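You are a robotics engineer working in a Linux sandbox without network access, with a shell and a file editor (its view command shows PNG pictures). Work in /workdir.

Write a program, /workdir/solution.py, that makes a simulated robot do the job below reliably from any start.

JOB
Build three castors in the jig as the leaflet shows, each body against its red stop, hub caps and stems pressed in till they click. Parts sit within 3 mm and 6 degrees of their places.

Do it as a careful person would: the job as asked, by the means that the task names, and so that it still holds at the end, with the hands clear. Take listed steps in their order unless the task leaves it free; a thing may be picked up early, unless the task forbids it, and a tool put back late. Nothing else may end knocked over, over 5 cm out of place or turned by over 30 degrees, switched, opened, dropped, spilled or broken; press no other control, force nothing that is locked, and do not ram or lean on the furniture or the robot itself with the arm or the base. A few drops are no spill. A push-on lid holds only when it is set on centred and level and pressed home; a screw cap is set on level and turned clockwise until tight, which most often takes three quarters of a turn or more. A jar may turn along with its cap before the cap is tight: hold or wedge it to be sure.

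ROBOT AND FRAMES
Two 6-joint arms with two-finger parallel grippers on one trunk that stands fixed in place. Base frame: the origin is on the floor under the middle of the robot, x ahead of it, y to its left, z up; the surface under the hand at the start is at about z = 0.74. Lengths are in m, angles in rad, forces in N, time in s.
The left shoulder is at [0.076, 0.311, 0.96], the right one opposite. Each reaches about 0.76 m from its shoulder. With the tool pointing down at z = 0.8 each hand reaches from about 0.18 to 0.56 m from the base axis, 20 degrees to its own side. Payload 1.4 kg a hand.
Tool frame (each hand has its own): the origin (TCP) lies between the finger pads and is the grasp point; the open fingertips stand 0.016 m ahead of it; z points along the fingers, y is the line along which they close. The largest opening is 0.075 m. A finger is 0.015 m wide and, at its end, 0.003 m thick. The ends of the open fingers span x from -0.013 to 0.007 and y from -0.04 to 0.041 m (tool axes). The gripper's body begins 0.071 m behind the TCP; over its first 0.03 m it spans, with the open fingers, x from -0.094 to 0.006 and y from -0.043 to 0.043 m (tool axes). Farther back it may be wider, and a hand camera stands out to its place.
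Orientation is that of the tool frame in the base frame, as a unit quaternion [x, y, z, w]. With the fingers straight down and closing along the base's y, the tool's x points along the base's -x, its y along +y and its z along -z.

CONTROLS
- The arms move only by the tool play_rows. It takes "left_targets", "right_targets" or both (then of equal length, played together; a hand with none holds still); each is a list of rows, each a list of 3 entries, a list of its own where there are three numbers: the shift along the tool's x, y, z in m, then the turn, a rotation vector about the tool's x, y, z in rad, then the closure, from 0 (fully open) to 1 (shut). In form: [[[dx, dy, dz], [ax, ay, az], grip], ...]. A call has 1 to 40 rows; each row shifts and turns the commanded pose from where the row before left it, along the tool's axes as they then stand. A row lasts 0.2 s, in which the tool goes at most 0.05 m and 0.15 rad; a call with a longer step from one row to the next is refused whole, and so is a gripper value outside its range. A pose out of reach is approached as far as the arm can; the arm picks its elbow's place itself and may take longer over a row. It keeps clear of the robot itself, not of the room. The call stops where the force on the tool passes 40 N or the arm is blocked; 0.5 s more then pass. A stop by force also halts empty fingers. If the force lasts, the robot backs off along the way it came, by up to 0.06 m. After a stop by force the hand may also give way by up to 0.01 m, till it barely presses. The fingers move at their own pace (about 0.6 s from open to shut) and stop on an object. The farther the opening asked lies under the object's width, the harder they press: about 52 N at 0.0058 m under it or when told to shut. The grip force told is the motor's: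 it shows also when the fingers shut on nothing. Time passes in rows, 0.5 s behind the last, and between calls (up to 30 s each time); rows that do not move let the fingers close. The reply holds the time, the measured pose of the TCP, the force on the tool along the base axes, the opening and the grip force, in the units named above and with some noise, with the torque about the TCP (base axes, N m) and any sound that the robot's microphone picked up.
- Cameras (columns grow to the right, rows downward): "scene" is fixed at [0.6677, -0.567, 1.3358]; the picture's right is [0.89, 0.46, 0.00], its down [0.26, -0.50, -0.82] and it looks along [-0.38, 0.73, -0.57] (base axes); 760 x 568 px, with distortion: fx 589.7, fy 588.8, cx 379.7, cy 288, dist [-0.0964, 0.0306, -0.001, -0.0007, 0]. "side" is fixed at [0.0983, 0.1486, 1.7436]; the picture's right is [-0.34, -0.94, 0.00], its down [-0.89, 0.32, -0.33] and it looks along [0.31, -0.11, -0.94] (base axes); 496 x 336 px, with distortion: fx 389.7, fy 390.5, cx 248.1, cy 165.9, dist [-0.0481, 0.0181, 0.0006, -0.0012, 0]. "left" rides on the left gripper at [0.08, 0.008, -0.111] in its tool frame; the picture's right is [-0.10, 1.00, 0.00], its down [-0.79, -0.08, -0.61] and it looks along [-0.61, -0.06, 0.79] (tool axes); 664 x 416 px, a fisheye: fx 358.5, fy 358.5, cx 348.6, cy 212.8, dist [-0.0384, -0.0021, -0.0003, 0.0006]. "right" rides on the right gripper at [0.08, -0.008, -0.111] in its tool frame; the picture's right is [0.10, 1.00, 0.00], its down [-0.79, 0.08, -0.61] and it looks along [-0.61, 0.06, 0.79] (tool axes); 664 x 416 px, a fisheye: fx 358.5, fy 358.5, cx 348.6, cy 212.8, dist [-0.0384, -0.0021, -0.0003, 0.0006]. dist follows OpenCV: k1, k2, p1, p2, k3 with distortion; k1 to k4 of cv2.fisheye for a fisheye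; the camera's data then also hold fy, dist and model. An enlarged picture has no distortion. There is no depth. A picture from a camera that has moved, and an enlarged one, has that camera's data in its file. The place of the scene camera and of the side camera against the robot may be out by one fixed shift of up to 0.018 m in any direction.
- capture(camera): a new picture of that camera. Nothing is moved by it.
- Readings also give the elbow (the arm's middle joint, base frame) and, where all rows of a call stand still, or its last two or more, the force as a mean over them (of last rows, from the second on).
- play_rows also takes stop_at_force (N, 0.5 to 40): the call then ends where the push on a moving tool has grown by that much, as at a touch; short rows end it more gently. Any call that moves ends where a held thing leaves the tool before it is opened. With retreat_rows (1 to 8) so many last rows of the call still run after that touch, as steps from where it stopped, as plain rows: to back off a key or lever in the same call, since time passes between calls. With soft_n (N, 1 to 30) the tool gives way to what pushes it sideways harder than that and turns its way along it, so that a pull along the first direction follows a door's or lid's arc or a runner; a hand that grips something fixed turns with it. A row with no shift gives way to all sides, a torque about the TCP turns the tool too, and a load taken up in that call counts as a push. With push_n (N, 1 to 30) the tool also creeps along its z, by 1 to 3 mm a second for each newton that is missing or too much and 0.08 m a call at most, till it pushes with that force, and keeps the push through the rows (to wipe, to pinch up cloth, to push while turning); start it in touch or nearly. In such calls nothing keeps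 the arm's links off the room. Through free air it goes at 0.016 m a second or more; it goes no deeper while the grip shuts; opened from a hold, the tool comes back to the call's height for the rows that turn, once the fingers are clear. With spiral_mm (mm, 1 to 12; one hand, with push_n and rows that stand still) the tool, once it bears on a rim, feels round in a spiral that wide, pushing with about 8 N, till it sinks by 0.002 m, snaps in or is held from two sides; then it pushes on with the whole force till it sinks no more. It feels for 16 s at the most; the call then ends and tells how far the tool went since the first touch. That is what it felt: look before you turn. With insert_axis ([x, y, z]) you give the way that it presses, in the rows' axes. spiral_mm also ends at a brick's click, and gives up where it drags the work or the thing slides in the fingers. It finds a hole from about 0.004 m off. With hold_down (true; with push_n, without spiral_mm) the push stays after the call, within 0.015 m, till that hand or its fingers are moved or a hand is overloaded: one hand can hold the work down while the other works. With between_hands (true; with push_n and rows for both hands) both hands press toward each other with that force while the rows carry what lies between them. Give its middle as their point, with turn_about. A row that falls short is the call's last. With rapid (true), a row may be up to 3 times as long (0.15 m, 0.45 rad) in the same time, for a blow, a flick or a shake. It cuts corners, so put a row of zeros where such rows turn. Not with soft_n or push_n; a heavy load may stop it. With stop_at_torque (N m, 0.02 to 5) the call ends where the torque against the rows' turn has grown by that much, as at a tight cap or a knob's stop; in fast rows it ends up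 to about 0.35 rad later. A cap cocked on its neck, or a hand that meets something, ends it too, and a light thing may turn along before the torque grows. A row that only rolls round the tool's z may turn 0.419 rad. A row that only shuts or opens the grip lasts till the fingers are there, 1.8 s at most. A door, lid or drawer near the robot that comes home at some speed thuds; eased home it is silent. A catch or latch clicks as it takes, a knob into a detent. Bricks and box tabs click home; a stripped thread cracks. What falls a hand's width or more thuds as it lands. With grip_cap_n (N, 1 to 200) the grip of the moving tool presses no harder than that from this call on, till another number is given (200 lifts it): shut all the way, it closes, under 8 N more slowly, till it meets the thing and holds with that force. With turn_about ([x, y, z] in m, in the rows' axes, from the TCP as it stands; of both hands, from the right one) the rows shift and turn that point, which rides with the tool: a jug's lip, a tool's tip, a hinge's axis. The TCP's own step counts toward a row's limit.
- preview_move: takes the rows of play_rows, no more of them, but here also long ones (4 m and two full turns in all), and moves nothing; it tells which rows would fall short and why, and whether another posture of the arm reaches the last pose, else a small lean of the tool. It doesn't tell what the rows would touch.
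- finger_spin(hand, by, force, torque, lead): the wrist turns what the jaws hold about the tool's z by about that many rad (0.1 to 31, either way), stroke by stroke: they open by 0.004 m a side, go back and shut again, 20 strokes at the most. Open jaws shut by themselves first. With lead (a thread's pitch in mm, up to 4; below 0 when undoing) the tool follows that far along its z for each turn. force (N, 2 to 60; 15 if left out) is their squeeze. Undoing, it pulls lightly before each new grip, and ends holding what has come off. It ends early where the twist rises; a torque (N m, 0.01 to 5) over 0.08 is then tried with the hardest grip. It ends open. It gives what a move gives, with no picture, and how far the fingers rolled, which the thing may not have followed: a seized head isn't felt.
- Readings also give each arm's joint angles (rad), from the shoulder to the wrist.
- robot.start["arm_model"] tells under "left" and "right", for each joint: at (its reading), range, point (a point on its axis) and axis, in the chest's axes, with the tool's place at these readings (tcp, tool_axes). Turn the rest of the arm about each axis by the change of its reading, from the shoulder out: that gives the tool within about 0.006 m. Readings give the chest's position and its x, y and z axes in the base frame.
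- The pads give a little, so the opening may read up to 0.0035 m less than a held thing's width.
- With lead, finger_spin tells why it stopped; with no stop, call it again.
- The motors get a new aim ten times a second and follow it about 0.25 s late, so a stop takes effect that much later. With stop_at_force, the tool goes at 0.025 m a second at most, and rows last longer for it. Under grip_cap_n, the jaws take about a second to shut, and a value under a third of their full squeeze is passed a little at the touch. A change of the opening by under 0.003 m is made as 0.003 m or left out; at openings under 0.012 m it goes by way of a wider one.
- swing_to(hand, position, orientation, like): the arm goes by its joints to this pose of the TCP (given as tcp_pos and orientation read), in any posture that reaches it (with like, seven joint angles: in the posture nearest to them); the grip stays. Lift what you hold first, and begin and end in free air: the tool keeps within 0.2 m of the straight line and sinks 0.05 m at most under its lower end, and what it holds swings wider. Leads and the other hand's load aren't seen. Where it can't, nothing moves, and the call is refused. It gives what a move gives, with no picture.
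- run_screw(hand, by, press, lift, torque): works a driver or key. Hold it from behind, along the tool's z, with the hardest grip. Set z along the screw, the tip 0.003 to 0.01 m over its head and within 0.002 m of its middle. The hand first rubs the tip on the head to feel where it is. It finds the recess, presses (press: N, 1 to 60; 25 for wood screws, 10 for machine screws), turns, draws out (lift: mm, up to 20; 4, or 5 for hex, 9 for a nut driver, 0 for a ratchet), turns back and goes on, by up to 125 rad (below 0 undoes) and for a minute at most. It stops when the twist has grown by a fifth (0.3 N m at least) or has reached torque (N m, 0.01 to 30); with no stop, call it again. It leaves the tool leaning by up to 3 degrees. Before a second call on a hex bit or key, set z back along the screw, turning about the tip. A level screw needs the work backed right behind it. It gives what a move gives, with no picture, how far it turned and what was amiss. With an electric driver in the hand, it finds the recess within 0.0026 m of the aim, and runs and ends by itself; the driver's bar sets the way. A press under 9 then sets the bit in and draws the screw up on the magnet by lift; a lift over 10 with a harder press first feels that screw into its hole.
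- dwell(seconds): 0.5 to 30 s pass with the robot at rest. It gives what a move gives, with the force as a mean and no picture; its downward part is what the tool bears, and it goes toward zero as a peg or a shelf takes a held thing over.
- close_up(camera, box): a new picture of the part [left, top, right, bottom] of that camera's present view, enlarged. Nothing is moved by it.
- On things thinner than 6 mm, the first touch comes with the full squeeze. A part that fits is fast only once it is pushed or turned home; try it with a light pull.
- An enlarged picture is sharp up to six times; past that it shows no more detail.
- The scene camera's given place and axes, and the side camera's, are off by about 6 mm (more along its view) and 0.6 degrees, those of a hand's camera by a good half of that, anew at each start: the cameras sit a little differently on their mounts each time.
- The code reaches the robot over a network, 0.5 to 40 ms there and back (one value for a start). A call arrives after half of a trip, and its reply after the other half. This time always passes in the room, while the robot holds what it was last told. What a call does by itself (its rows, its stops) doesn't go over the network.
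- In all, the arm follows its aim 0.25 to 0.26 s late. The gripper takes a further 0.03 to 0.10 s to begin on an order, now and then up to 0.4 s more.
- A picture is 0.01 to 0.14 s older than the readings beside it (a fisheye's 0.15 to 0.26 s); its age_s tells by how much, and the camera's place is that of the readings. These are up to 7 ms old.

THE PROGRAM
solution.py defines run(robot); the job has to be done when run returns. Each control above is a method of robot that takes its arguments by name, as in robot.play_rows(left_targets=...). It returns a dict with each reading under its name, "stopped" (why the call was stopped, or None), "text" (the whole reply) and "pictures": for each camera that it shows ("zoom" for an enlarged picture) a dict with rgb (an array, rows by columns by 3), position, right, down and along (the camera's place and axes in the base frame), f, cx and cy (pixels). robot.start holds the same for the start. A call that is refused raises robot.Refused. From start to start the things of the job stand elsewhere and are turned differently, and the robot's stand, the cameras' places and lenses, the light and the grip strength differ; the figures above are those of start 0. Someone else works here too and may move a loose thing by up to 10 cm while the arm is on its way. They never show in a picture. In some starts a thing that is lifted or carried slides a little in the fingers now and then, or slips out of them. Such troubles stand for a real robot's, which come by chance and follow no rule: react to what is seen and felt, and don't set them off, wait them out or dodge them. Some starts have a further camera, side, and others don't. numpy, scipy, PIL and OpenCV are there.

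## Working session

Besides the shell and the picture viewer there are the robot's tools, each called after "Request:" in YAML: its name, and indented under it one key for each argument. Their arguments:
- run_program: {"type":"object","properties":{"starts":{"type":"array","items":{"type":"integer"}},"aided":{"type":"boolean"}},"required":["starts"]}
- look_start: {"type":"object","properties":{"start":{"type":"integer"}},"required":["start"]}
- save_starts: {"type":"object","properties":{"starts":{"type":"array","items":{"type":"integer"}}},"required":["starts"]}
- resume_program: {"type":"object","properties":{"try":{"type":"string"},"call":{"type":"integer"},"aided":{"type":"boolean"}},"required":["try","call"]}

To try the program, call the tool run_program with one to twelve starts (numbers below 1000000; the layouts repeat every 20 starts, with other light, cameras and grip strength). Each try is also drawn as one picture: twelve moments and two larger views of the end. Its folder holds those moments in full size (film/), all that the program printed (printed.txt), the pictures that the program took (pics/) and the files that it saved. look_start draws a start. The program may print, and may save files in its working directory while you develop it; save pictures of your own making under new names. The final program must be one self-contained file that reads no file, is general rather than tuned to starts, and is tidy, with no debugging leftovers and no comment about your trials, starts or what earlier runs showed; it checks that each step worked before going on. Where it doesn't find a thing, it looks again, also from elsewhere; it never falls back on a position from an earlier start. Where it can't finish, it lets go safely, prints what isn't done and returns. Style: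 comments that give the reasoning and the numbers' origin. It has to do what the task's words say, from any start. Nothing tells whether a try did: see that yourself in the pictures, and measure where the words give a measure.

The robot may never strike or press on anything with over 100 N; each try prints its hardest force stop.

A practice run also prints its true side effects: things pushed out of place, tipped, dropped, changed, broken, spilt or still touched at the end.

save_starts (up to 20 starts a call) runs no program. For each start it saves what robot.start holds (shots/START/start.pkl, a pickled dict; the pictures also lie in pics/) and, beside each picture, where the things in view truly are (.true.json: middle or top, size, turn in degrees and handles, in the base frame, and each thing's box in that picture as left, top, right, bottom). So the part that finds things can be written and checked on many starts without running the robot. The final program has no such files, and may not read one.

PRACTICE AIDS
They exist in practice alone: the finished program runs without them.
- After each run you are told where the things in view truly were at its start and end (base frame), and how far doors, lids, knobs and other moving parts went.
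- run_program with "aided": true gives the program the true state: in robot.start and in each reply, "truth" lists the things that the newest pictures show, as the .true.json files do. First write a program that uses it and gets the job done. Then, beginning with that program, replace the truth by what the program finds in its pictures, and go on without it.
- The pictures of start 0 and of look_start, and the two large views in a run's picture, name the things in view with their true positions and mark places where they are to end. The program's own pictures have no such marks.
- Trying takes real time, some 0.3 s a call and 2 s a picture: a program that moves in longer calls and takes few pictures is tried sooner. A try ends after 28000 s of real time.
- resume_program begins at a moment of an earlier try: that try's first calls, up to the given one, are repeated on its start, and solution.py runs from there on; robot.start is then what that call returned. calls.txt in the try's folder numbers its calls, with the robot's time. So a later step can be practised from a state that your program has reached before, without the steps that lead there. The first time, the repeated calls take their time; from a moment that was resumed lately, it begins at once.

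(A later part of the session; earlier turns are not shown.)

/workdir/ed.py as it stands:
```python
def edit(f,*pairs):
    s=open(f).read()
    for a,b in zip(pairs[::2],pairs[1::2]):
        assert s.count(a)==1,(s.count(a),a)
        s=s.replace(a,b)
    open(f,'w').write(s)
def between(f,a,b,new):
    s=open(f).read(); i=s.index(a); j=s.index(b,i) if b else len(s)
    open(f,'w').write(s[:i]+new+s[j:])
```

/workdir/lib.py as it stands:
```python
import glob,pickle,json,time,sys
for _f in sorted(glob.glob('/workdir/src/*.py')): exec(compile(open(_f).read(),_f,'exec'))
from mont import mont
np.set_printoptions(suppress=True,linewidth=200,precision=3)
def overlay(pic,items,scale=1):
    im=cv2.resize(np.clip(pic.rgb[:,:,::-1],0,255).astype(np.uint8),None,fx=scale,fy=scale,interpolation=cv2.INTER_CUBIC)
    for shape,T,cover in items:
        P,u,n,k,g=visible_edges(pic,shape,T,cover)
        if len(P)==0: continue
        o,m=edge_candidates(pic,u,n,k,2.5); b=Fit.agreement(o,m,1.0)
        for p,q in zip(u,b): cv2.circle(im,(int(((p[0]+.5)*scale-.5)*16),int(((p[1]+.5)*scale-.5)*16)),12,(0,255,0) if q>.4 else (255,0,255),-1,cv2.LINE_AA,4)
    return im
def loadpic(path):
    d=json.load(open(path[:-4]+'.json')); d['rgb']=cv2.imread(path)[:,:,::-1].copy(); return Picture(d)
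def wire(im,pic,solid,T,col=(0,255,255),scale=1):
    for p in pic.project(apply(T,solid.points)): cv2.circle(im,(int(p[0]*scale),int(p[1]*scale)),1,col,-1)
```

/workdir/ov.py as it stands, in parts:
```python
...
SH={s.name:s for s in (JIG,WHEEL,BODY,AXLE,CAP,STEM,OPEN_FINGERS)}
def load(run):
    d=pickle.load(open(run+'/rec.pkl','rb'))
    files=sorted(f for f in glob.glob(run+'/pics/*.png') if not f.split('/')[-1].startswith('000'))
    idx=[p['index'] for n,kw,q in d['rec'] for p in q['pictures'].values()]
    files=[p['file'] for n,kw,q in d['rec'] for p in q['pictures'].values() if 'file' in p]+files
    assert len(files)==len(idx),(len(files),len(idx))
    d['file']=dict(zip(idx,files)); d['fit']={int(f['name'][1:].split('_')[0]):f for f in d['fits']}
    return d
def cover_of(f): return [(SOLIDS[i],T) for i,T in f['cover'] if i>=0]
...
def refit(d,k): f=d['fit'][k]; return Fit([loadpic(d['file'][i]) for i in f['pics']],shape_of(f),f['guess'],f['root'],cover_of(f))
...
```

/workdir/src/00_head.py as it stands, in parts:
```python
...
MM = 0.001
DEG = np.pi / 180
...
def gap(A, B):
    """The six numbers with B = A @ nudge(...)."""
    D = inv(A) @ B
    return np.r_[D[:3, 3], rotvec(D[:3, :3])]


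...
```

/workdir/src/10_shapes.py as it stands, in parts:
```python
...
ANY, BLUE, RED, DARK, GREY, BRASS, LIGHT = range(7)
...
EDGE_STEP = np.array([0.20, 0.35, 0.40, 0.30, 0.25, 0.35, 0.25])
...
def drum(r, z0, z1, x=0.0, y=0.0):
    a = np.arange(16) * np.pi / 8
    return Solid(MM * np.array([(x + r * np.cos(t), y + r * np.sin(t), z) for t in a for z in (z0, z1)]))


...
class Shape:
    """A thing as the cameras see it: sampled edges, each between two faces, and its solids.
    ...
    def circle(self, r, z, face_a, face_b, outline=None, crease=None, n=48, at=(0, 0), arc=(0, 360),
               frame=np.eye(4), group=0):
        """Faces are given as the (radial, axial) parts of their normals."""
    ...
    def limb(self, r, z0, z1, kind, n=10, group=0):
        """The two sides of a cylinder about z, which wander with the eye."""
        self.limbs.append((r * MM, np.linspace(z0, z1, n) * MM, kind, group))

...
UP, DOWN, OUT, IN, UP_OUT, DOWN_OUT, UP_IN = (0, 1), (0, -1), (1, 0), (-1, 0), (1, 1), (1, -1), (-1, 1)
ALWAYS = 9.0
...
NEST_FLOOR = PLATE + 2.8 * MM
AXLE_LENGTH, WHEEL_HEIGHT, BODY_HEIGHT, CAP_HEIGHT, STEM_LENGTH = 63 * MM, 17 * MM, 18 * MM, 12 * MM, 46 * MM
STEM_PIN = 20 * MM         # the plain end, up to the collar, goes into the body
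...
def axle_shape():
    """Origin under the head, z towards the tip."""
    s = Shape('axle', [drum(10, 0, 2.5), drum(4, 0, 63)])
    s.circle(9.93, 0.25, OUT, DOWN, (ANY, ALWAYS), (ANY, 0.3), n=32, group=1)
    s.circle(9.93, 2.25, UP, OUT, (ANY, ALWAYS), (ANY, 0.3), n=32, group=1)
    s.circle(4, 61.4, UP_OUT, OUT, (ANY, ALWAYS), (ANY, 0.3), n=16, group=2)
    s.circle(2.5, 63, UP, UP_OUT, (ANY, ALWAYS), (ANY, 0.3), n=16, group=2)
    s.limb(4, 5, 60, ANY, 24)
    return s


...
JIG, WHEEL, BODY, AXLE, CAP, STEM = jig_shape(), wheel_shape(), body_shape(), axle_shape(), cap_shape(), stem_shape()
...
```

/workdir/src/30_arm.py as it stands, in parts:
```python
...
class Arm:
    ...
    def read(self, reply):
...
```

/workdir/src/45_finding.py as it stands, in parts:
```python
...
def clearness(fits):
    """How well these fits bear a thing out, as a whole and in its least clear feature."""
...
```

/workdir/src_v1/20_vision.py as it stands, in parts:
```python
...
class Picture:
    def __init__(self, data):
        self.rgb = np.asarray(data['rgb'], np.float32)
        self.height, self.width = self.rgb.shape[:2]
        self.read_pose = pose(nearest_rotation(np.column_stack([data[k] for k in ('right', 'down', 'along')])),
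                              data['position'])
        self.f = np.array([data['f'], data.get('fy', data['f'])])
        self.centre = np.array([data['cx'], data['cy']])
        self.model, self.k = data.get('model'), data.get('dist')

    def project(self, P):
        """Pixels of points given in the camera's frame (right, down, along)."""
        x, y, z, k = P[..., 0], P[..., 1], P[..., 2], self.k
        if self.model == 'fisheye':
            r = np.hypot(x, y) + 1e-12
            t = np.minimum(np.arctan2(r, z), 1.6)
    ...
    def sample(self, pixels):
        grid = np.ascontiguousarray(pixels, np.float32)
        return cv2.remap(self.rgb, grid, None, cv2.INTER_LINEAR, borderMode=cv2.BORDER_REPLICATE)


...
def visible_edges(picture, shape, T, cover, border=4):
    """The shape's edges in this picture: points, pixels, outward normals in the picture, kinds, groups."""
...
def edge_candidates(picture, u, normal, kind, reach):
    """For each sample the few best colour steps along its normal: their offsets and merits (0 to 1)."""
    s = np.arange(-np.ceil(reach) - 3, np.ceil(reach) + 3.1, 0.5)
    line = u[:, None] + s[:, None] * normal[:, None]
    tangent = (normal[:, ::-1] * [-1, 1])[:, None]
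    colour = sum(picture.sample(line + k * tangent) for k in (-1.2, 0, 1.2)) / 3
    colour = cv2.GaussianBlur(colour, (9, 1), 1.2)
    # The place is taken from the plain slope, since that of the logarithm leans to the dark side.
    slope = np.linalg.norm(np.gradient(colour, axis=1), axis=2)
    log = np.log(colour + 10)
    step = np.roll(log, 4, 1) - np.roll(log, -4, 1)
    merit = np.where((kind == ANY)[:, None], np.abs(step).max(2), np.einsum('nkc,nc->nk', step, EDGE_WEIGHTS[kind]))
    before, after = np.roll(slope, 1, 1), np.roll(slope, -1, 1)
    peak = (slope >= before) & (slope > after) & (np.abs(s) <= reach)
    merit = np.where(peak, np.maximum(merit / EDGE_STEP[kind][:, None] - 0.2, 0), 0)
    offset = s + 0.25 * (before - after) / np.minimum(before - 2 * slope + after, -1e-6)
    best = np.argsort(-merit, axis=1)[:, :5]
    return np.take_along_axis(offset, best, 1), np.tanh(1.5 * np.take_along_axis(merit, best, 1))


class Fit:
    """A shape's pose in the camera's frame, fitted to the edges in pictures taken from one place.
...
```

View /workdir/tmp/ov.png

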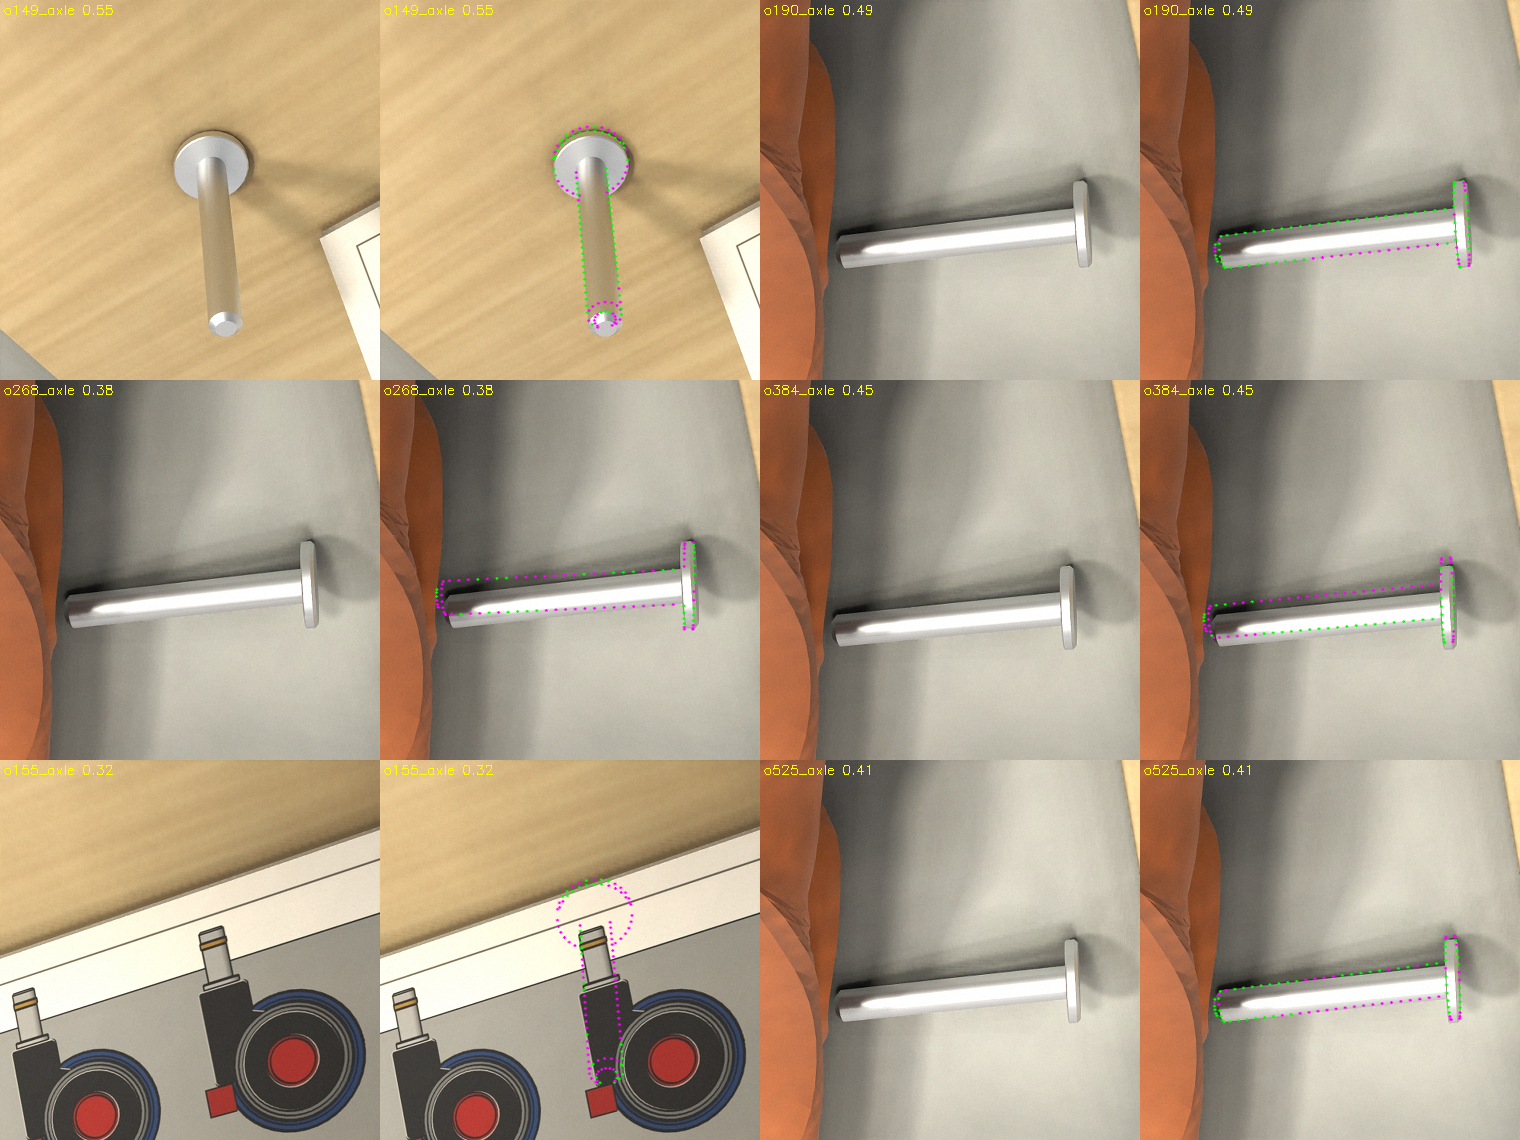

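```bash
cd /workdir && python3 - <<'EOF'
from ed import *
edit('src/20_vision.py',
"""    merit = np.where(peak, np.maximum(merit / EDGE_STEP[kind][:, None] - 0.2, 0), 0)
""",
"""    # Steel mirrors what it lies on and may stand out little; on a smooth ground a faint step counts as well.
    faint = np.clip(GRAIN * np.median(np.abs(step).max(2)), FAINT, EDGE_STEP[ANY])
    merit = np.where(peak, np.maximum(merit / np.where(kind == ANY, faint, EDGE_STEP[kind])[:, None] - 0.2, 0), 0)
""")
EOF
cat > tmp/q2.py <<'EOF'
import sys; sys.argv=['x']
exec(open('/workdir/ov.py').read().split("if __name__")[0])
d=load('runs/025_start22')
conf=[k for k,f in d['fit'].items() if f['what']=='fit' and f['name'].endswith('axle') and len(f['pics'])==2 and k<620]
print(conf)
for GRAIN,FAINT in((12,0.2),(8,0.07),(5,0.07),(3,0.05)):
    out=[]
    for k in conf:
        f=refit(d,k); 
        if f.count>=20: out.append('%d:%.2f'%(k,clearness([f])))
    print(GRAIN,FAINT,' '.join(out))
EOF
python3 tmp/q2.py
```

```text
[149, 152, 155, 157, 190, 192, 195, 235, 238, 241, 268, 271, 273, 322, 325, 328, 378, 381, 384, 388, 400, 401, 405, 437, 438, 482, 485, 488, 523, 525, 528, 566, 569, 572, 597, 600, 603]
12 0.2 149:0.55 152:0.00 155:0.32 157:0.35 190:0.49 192:0.40 195:0.13 235:0.19 238:0.26 241:0.05 268:0.38 271:0.06 273:0.11 322:0.01 325:0.08 328:0.32 378:0.18 381:0.14 384:0.45 388:0.74 400:0.74 401:0.74 405:0.69 437:0.81 438:0.81 482:0.29 485:0.14 488:0.28 523:0.19 525:0.41 528:0.00 566:0.17 569:0.30 572:0.05 597:0.17 600:0.50 603:0.03
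8 0.07 149:0.55 152:0.02 155:0.26 157:0.35 190:0.49 192:0.40 195:0.21 235:0.20 238:0.23 241:0.04 268:0.38 271:0.06 273:0.09 322:0.02 325:0.08 328:0.31 378:0.18 381:0.13 384:0.45 388:0.74 400:0.74 401:0.74 405:0.69 437:0.81 438:0.81 482:0.29 485:0.15 488:0.29 523:0.19 525:0.41 528:0.01 566:0.20 569:0.31 572:0.05 597:0.17 600:0.51 603:0.03
5 0.07 149:0.52 152:0.09 155:0.25 157:0.33 190:0.49 192:0.40 195:0.20 235:0.24 238:0.25 241:0.10 268:0.38 271:0.08 273:0.16 322:0.09 325:0.10 328:0.32 378:0.18 381:0.14 384:0.45 388:0.74 400:0.74 401:0.74 405:0.69 437:0.81 438:0.81 482:0.30 485:0.20 488:0.30 523:0.19 525:0.41 528:0.01 566:0.23 569:0.28 572:0.11 597:0.26 600:0.50 603:0.09
3 0.05 149:0.24 152:0.25 155:0.29 157:0.34 190:0.50 192:0.40 195:0.16 235:0.28 238:0.27 241:0.21 268:0.38 271:0.15 273:0.24 322:0.23 325:0.25 328:0.27 378:0.35 381:0.15 384:0.45 388:0.74 400:0.74 401:0.74 405:0.69 437:0.81 438:0.81 482:0.30 485:0.13 488:0.31 523:0.19 525:0.38 528:0.16 566:0.30 569:0.32 572:0.22 597:0.30 600:0.50 603:0.11
```

```bash
cd /workdir && cat > tmp/q2.py <<'EOF'
import sys; sys.argv=['x']
exec(open('/workdir/ov.py').read().split("if __name__")[0])
d=load('runs/025_start22')
GRAIN,FAINT=12,0.2
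f=d['fit'][190]; pic=loadpic(d['file'][f['pics'][-1]]); print(pic.rgb.shape,pic.f)
P,u,n,k,g=visible_edges(pic,AXLE,f['T'],cover_of(f))
idx=np.where(g==0)[0]
for i in idx[[3,12,20,27,36,44]]:
    s=np.arange(-8,9); print(u[i].round(), pic.sample((u[i]+s[:,None]*n[i])[None])[0,:,1].round().astype(int))
im=overlay(pic,[(AXLE,f['T'],cover_of(f))],3); h=im.shape[0]
cv2.imwrite('tmp/ov.png',im[int(h*.4):int(h*.78)])
for k in (190,149,155,400):
    pic=loadpic(d['file'][d['fit'][k]['pics'][-1]]); L=cv2.GaussianBlur(np.log(pic.rgb+10),(0,0),0.8); st=np.abs(L[:,4:]-L[:,:-4]).max(2); print(k,np.percentile(st,[25,50,75]))
EOF
python3 tmp/q2.py
```

```text
(664, 664, 3) [1841.6 1841.6]
[485. 431.] [208 203 200 196 191 188 186 187 188 191 193 194 194 198 200 199 199]
[335. 447.] [202 199 195 192 190 188 186 186 191 199 203 201 201 202 202 202 200]
[206. 462.] [190 188 188 185 183 179 177 173 153 132 125 124 123 123 124 124 126]
[481. 371.] [168 170 170 168 166 164 168 163 120  77  72  78  84  92  98  99 100]
[329. 389.] [145 145 146 146 147 146 148 156 118  65  57  67  77  87  88  88  92]
[199. 405.] [94 94 92 91 92 92 92 97 82 35 19 27 27 26 26 27 28]
190 [0.008 0.014 0.027]
149 [0.007 0.012 0.019]
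155 [0.007 0.013 0.028]
400 [0.01  0.02  0.044]
```

View /workdir/tmp/ov.png

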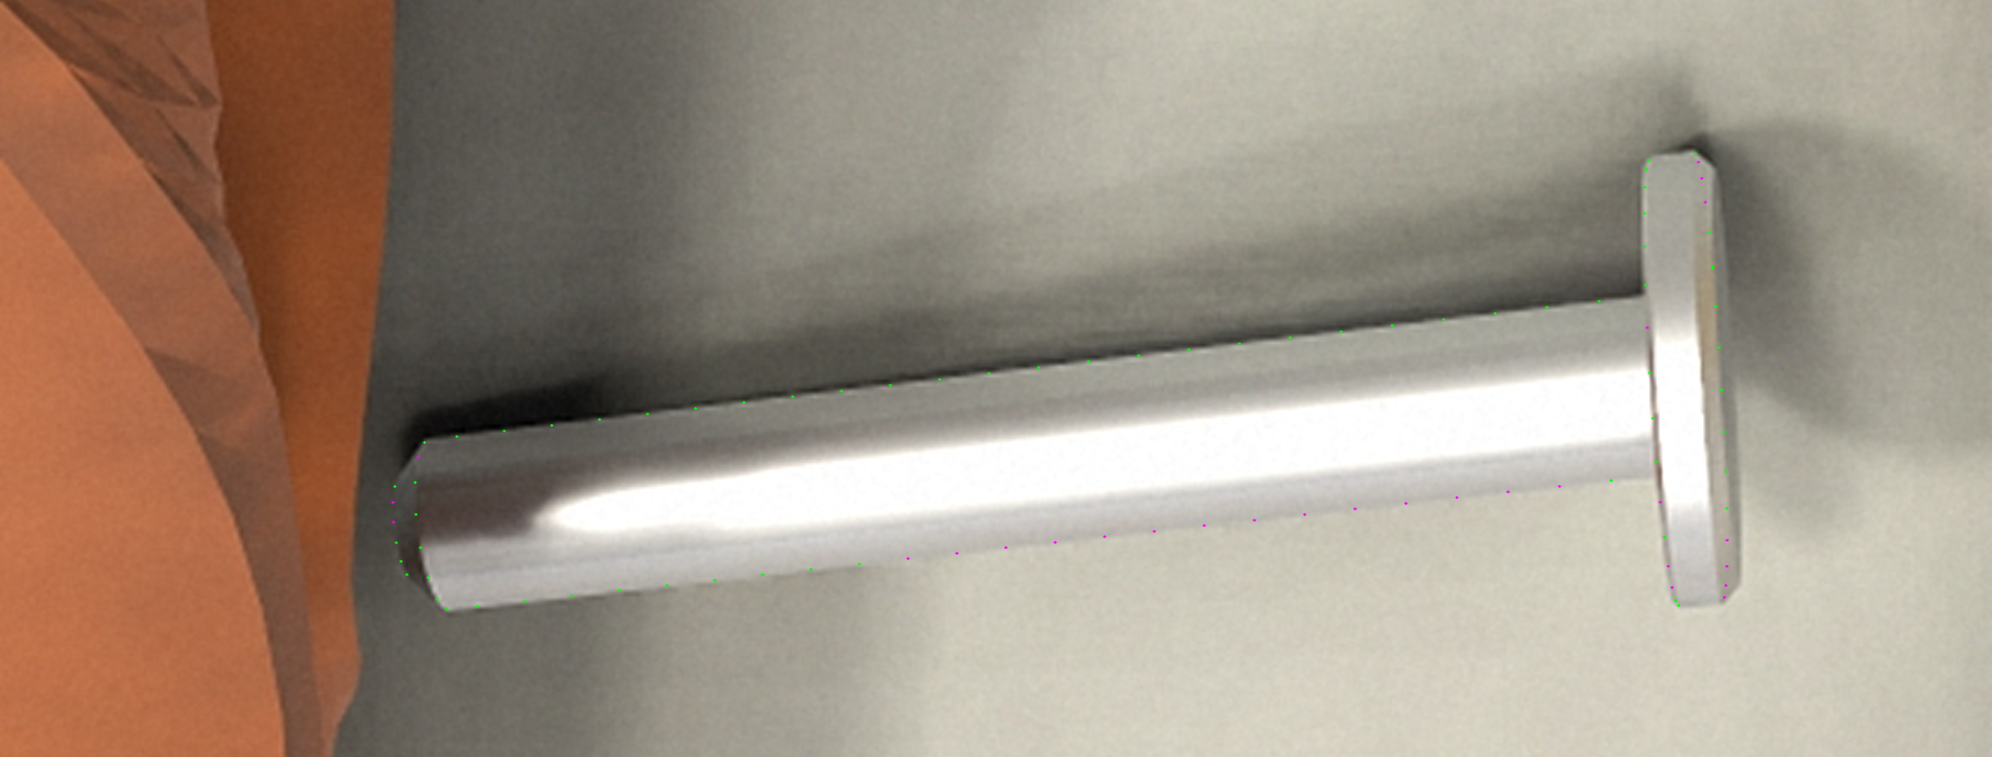

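```bash
cd /workdir && python3 - <<'EOF'
from ed import *
edit('src/20_vision.py',
"""    # Steel mirrors what it lies on and may stand out little; on a smooth ground a faint step counts as well.
    faint = np.clip(GRAIN * np.median(np.abs(step).max(2)), FAINT, EDGE_STEP[ANY])
    merit = np.where(peak, np.maximum(merit / np.where(kind == ANY, faint, EDGE_STEP[kind])[:, None] - 0.2, 0), 0)
""",
"""    merit = np.where(peak, np.maximum(merit / np.where(kind == ANY, picture.faint, EDGE_STEP[kind])[:, None] - 0.2, 0), 0)
""",
"""        self.model, self.k = data.get('model'), data.get('dist')
""",
"""        self.model, self.k = data.get('model'), data.get('dist')
        # Steel mirrors what it lies on and may stand out by a mere 5 %. Enlarged, surfaces are
        # smooth enough for such a step to count, as far as the picture's grain allows.
        log = cv2.GaussianBlur(np.log(self.rgb[::4] + 10), (5, 1), 1.2)
        grain = np.median(np.abs(log[:, 4:] - log[:, :-4]).max(2))
        self.faint = EDGE_STEP[ANY] if self.model else np.clip(GRAIN * grain, FAINT, EDGE_STEP[ANY])
""")
EOF
cat > tmp/q2.py <<'EOF'
import sys; sys.argv=['x']
exec(open('/workdir/ov.py').read().split("if __name__")[0])
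d=load('runs/025_start22')
def axle(L,H):
    s = Shape('axle', [drum(10, 0.7, H), drum(4, 0, L)])
    s.circle(9.3, 0, DOWN_OUT, DOWN, (ANY, 0.3), (ANY, 0.2), n=32, group=1)
    s.circle(10, 0.7, OUT, DOWN_OUT, (ANY, ALWAYS), (ANY, 0.2), n=32, group=1)
    s.circle(9.95, H, UP, OUT, (ANY, ALWAYS), (ANY, 0.3), n=32, group=1)
    s.circle(4, L-1.6, UP_OUT, OUT, (ANY, ALWAYS), (ANY, 0.3), n=16, group=2)
    s.circle(2.5, L, UP, UP_OUT, (ANY, ALWAYS), (ANY, 0.3), n=16, group=2)
    s.limb(4, 5, 60, ANY, 24)
    return s
true=[149,190,268,384,525,600,388,400,405,437]; held=[k for k,f in d['fit'].items() if f['what']=='held' and f['name'].endswith('axle')][::3]
false=[152,155,157,192,238,328,482,488,569]
GRAIN,FAINT=6,0.2
for name,sh,GRAIN,FAINT in(('old',AXLE,6,0.2),('old',AXLE,6,0.07),('63',axle(63,3),6,.07),('63.7',axle(63.7,3),6,.07),('64',axle(64,3),6,.07),('64/2.8',axle(64,2.8),6,.07),('63.5/2.6',axle(63.5,2.6),6,.07)):
    SH['axle']=sh
    print(name,FAINT,*[' '.join('%.2f'%clearness([refit(d,k)]) for k in ks)+' |' for ks in (true,held,false)])
EOF
python3 tmp/q2.py
```

```text
old 0.2 0.55 0.49 0.38 0.45 0.41 0.50 0.74 0.74 0.69 0.81 | 0.77 0.87 0.88 0.88 0.89 | 0.00 0.32 0.35 0.40 0.26 0.32 0.29 0.28 0.30 |
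old 0.07 0.61 0.55 0.45 0.53 0.47 0.57 0.79 0.76 0.78 0.84 | 0.78 0.90 0.90 0.91 0.92 | 0.02 0.31 0.38 0.36 0.31 0.34 0.35 0.31 0.34 |
63 0.07 0.63 0.65 0.47 0.51 0.64 0.66 0.76 0.76 0.77 0.82 | 0.73 0.82 0.82 0.80 0.80 | 0.02 0.32 0.38 0.39 0.34 0.33 0.33 0.30 0.33 |
63.7 0.07 0.60 0.63 0.45 0.46 0.60 0.63 0.77 0.77 0.77 0.83 | 0.73 0.80 0.85 0.83 0.83 | 0.02 0.32 0.41 0.42 0.30 0.33 0.34 0.30 0.28 |
64 0.07 0.53 0.51 0.46 0.54 0.51 0.62 0.77 0.77 0.77 0.82 | 0.73 0.80 0.85 0.83 0.84 | 0.02 0.32 0.39 0.37 0.31 0.27 0.36 0.29 0.34 |
64/2.8 0.07 0.62 0.47 0.42 0.58 0.56 0.58 0.78 0.76 0.78 0.83 | 0.76 0.87 0.89 0.88 0.88 | 0.02 0.35 0.41 0.41 0.34 0.34 0.34 0.28 0.35 |
63.5/2.6 0.07 0.60 0.62 0.46 0.48 0.51 0.62 0.79 0.76 0.78 0.84 | 0.77 0.90 0.90 0.90 0.92 | 0.02 0.33 0.37 0.36 0.36 0.34 0.36 0.30 0.34 |
```

```bash
cd /workdir && python3 - <<'EOF'
from ed import *
edit('src/20_vision.py',"np.clip(GRAIN * grain, FAINT, EDGE_STEP[ANY])","np.clip(6 * grain, 0.07, EDGE_STEP[ANY])")
edit('src/10_shapes.py',
"""    s = Shape('axle', [drum(10, 0, 2.5), drum(4, 0, 63)])
    s.circle(9.93, 0.25, OUT, DOWN, (ANY, ALWAYS), (ANY, 0.3), n=32, group=1)
    s.circle(9.93, 2.25, UP, OUT, (ANY, ALWAYS), (ANY, 0.3), n=32, group=1)
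    s.circle(4, 61.4, UP_OUT, OUT, (ANY, ALWAYS), (ANY, 0.3), n=16, group=2)
    s.circle(2.5, 63, UP, UP_OUT, (ANY, ALWAYS), (ANY, 0.3), n=16, group=2)
""",
"""    s = Shape('axle', [drum(10, 0, 2.6), drum(4, 0, 63.4)])
    s.circle(9.3, 0, DOWN_OUT, DOWN, (ANY, 0.3), (ANY, 0.2), n=32, group=1)
    s.circle(10, 0.6, OUT, DOWN_OUT, (ANY, ALWAYS), (ANY, 0.2), n=32, group=1)
    s.circle(9.95, 2.6, UP, OUT, (ANY, ALWAYS), (ANY, 0.3), n=32, group=1)
    s.circle(4, 61.8, UP_OUT, OUT, (ANY, ALWAYS), (ANY, 0.3), n=16, group=2)
    s.circle(2.5, 63.4, UP, UP_OUT, (ANY, ALWAYS), (ANY, 0.3), n=16, group=2)
""",
"= 63 * MM, 17 * MM","= 63.4 * MM, 17 * MM")
EOF
cat > tmp/q2.py <<'EOF'
import sys; sys.argv=['x']
exec(open('/workdir/ov.py').read().split("if __name__")[0])
d=load('runs/025_start22')
true=[149,190,268,384,525,600]
false=[155,157,192,238,328,482,488,569]
for k in true+false:
    t0=time.time(); f=refit(d,k); out=[clearness([f])]; t1=time.time()
    sd=np.sqrt(np.diag(f.root@f.root.T))
    for s in (1,0.5,0.25):
        g=Fit(f.pictures,f.shape,f.T,d['fit'][k]['root']*s,f.cover); out.append(clearness([g]))
        if g.share>f.share: f=g
    print(k,np.round(out,2),'%.2fs'%(t1-t0),sd[:3]*1e3,sd[3:]/DEG,gap(d['fit'][k]['guess'],f.T)*[1e3,1e3,1e3,57,57,57])
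EOF
python3 tmp/q2.py
```

```text
149 [0.59 0.78 0.78 0.78] 0.10s [2.938 2.978 1.196] [0.341 0.357 4.004] [11.154 -0.059  0.856 -0.172 -0.023  0.16 ]
190 [0.62 0.62 0.62 0.62] 0.09s [1.278 2.874 2.881] [3.984 0.347 0.531] [-0.017  8.068 -2.701  0.261  0.267  0.074]
268 [0.45 0.45 0.45 0.45] 0.08s [1.153 2.772 2.906] [3.984 0.334 0.526] [-1.101 -0.57  -0.134 -1.68   0.022 -0.079]
384 [0.54 0.64 0.64 0.64] 0.08s [0.967 2.751 2.812] [3.984 0.328 0.517] [ 1.305 11.372  0.389 -0.184  0.431 -0.052]
525 [0.6  0.52 0.6  0.6 ] 0.08s [0.859 2.74  2.791] [3.984 0.323 0.513] [ 1.044  7.567 -1.716  0.559  0.412  0.024]
600 [0.63 0.63 0.63 0.63] 0.07s [0.852 2.744 2.786] [3.983 0.322 0.512] [ 1.281 -0.434 -1.666  1.625  0.48   0.081]
155 [0.33 0.33 0.34 0.34] 0.09s [2.828 2.995 1.102] [0.326 0.358 4.004] [ 8.084  4.343  1.308 -0.691  0.219  0.179]
157 [0.37 0.35 0.37 0.37] 0.09s [2.773 2.998 1.018] [0.326 0.358 4.004] [ 3.5    1.522  1.713 -0.295 -0.329  0.052]
192 [0.4  0.43 0.45 0.45] 0.08s [1.309 2.888 2.964] [3.984 0.344 0.534] [-2.74  -1.269 -4.565  7.349  0.236  0.471]
238 [0.31 0.29 0.35 0.34] 0.09s [2.749 2.951 1.011] [0.32  0.346 4.003] [ 6.113  1.356  0.754 -1.612  0.281  0.079]
328 [0.35 0.34 0.34 0.31] 0.09s [2.651 2.95  0.885] [0.319 0.335 4.003] [-3.03   0.217 -2.817  0.504 -0.586 -0.027]
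482 [0.34 0.35 0.35 0.34] 0.08s [2.632 2.929 0.787] [0.316 0.328 4.003] [ 0.526 -0.66   0.237 -0.492 -0.202 -0.012]
488 [0.29 0.3  0.3  0.29] 0.08s [2.588 2.901 0.708] [0.314 0.327 4.003] [-0.829  2.428 -0.179  0.274  0.332  0.06 ]
569 [0.34 0.36 0.31 0.33] 0.09s [2.638 2.899 0.752] [0.315 0.325 4.003] [ 6.082  0.247  0.237 -1.091  0.652  0.055]
```

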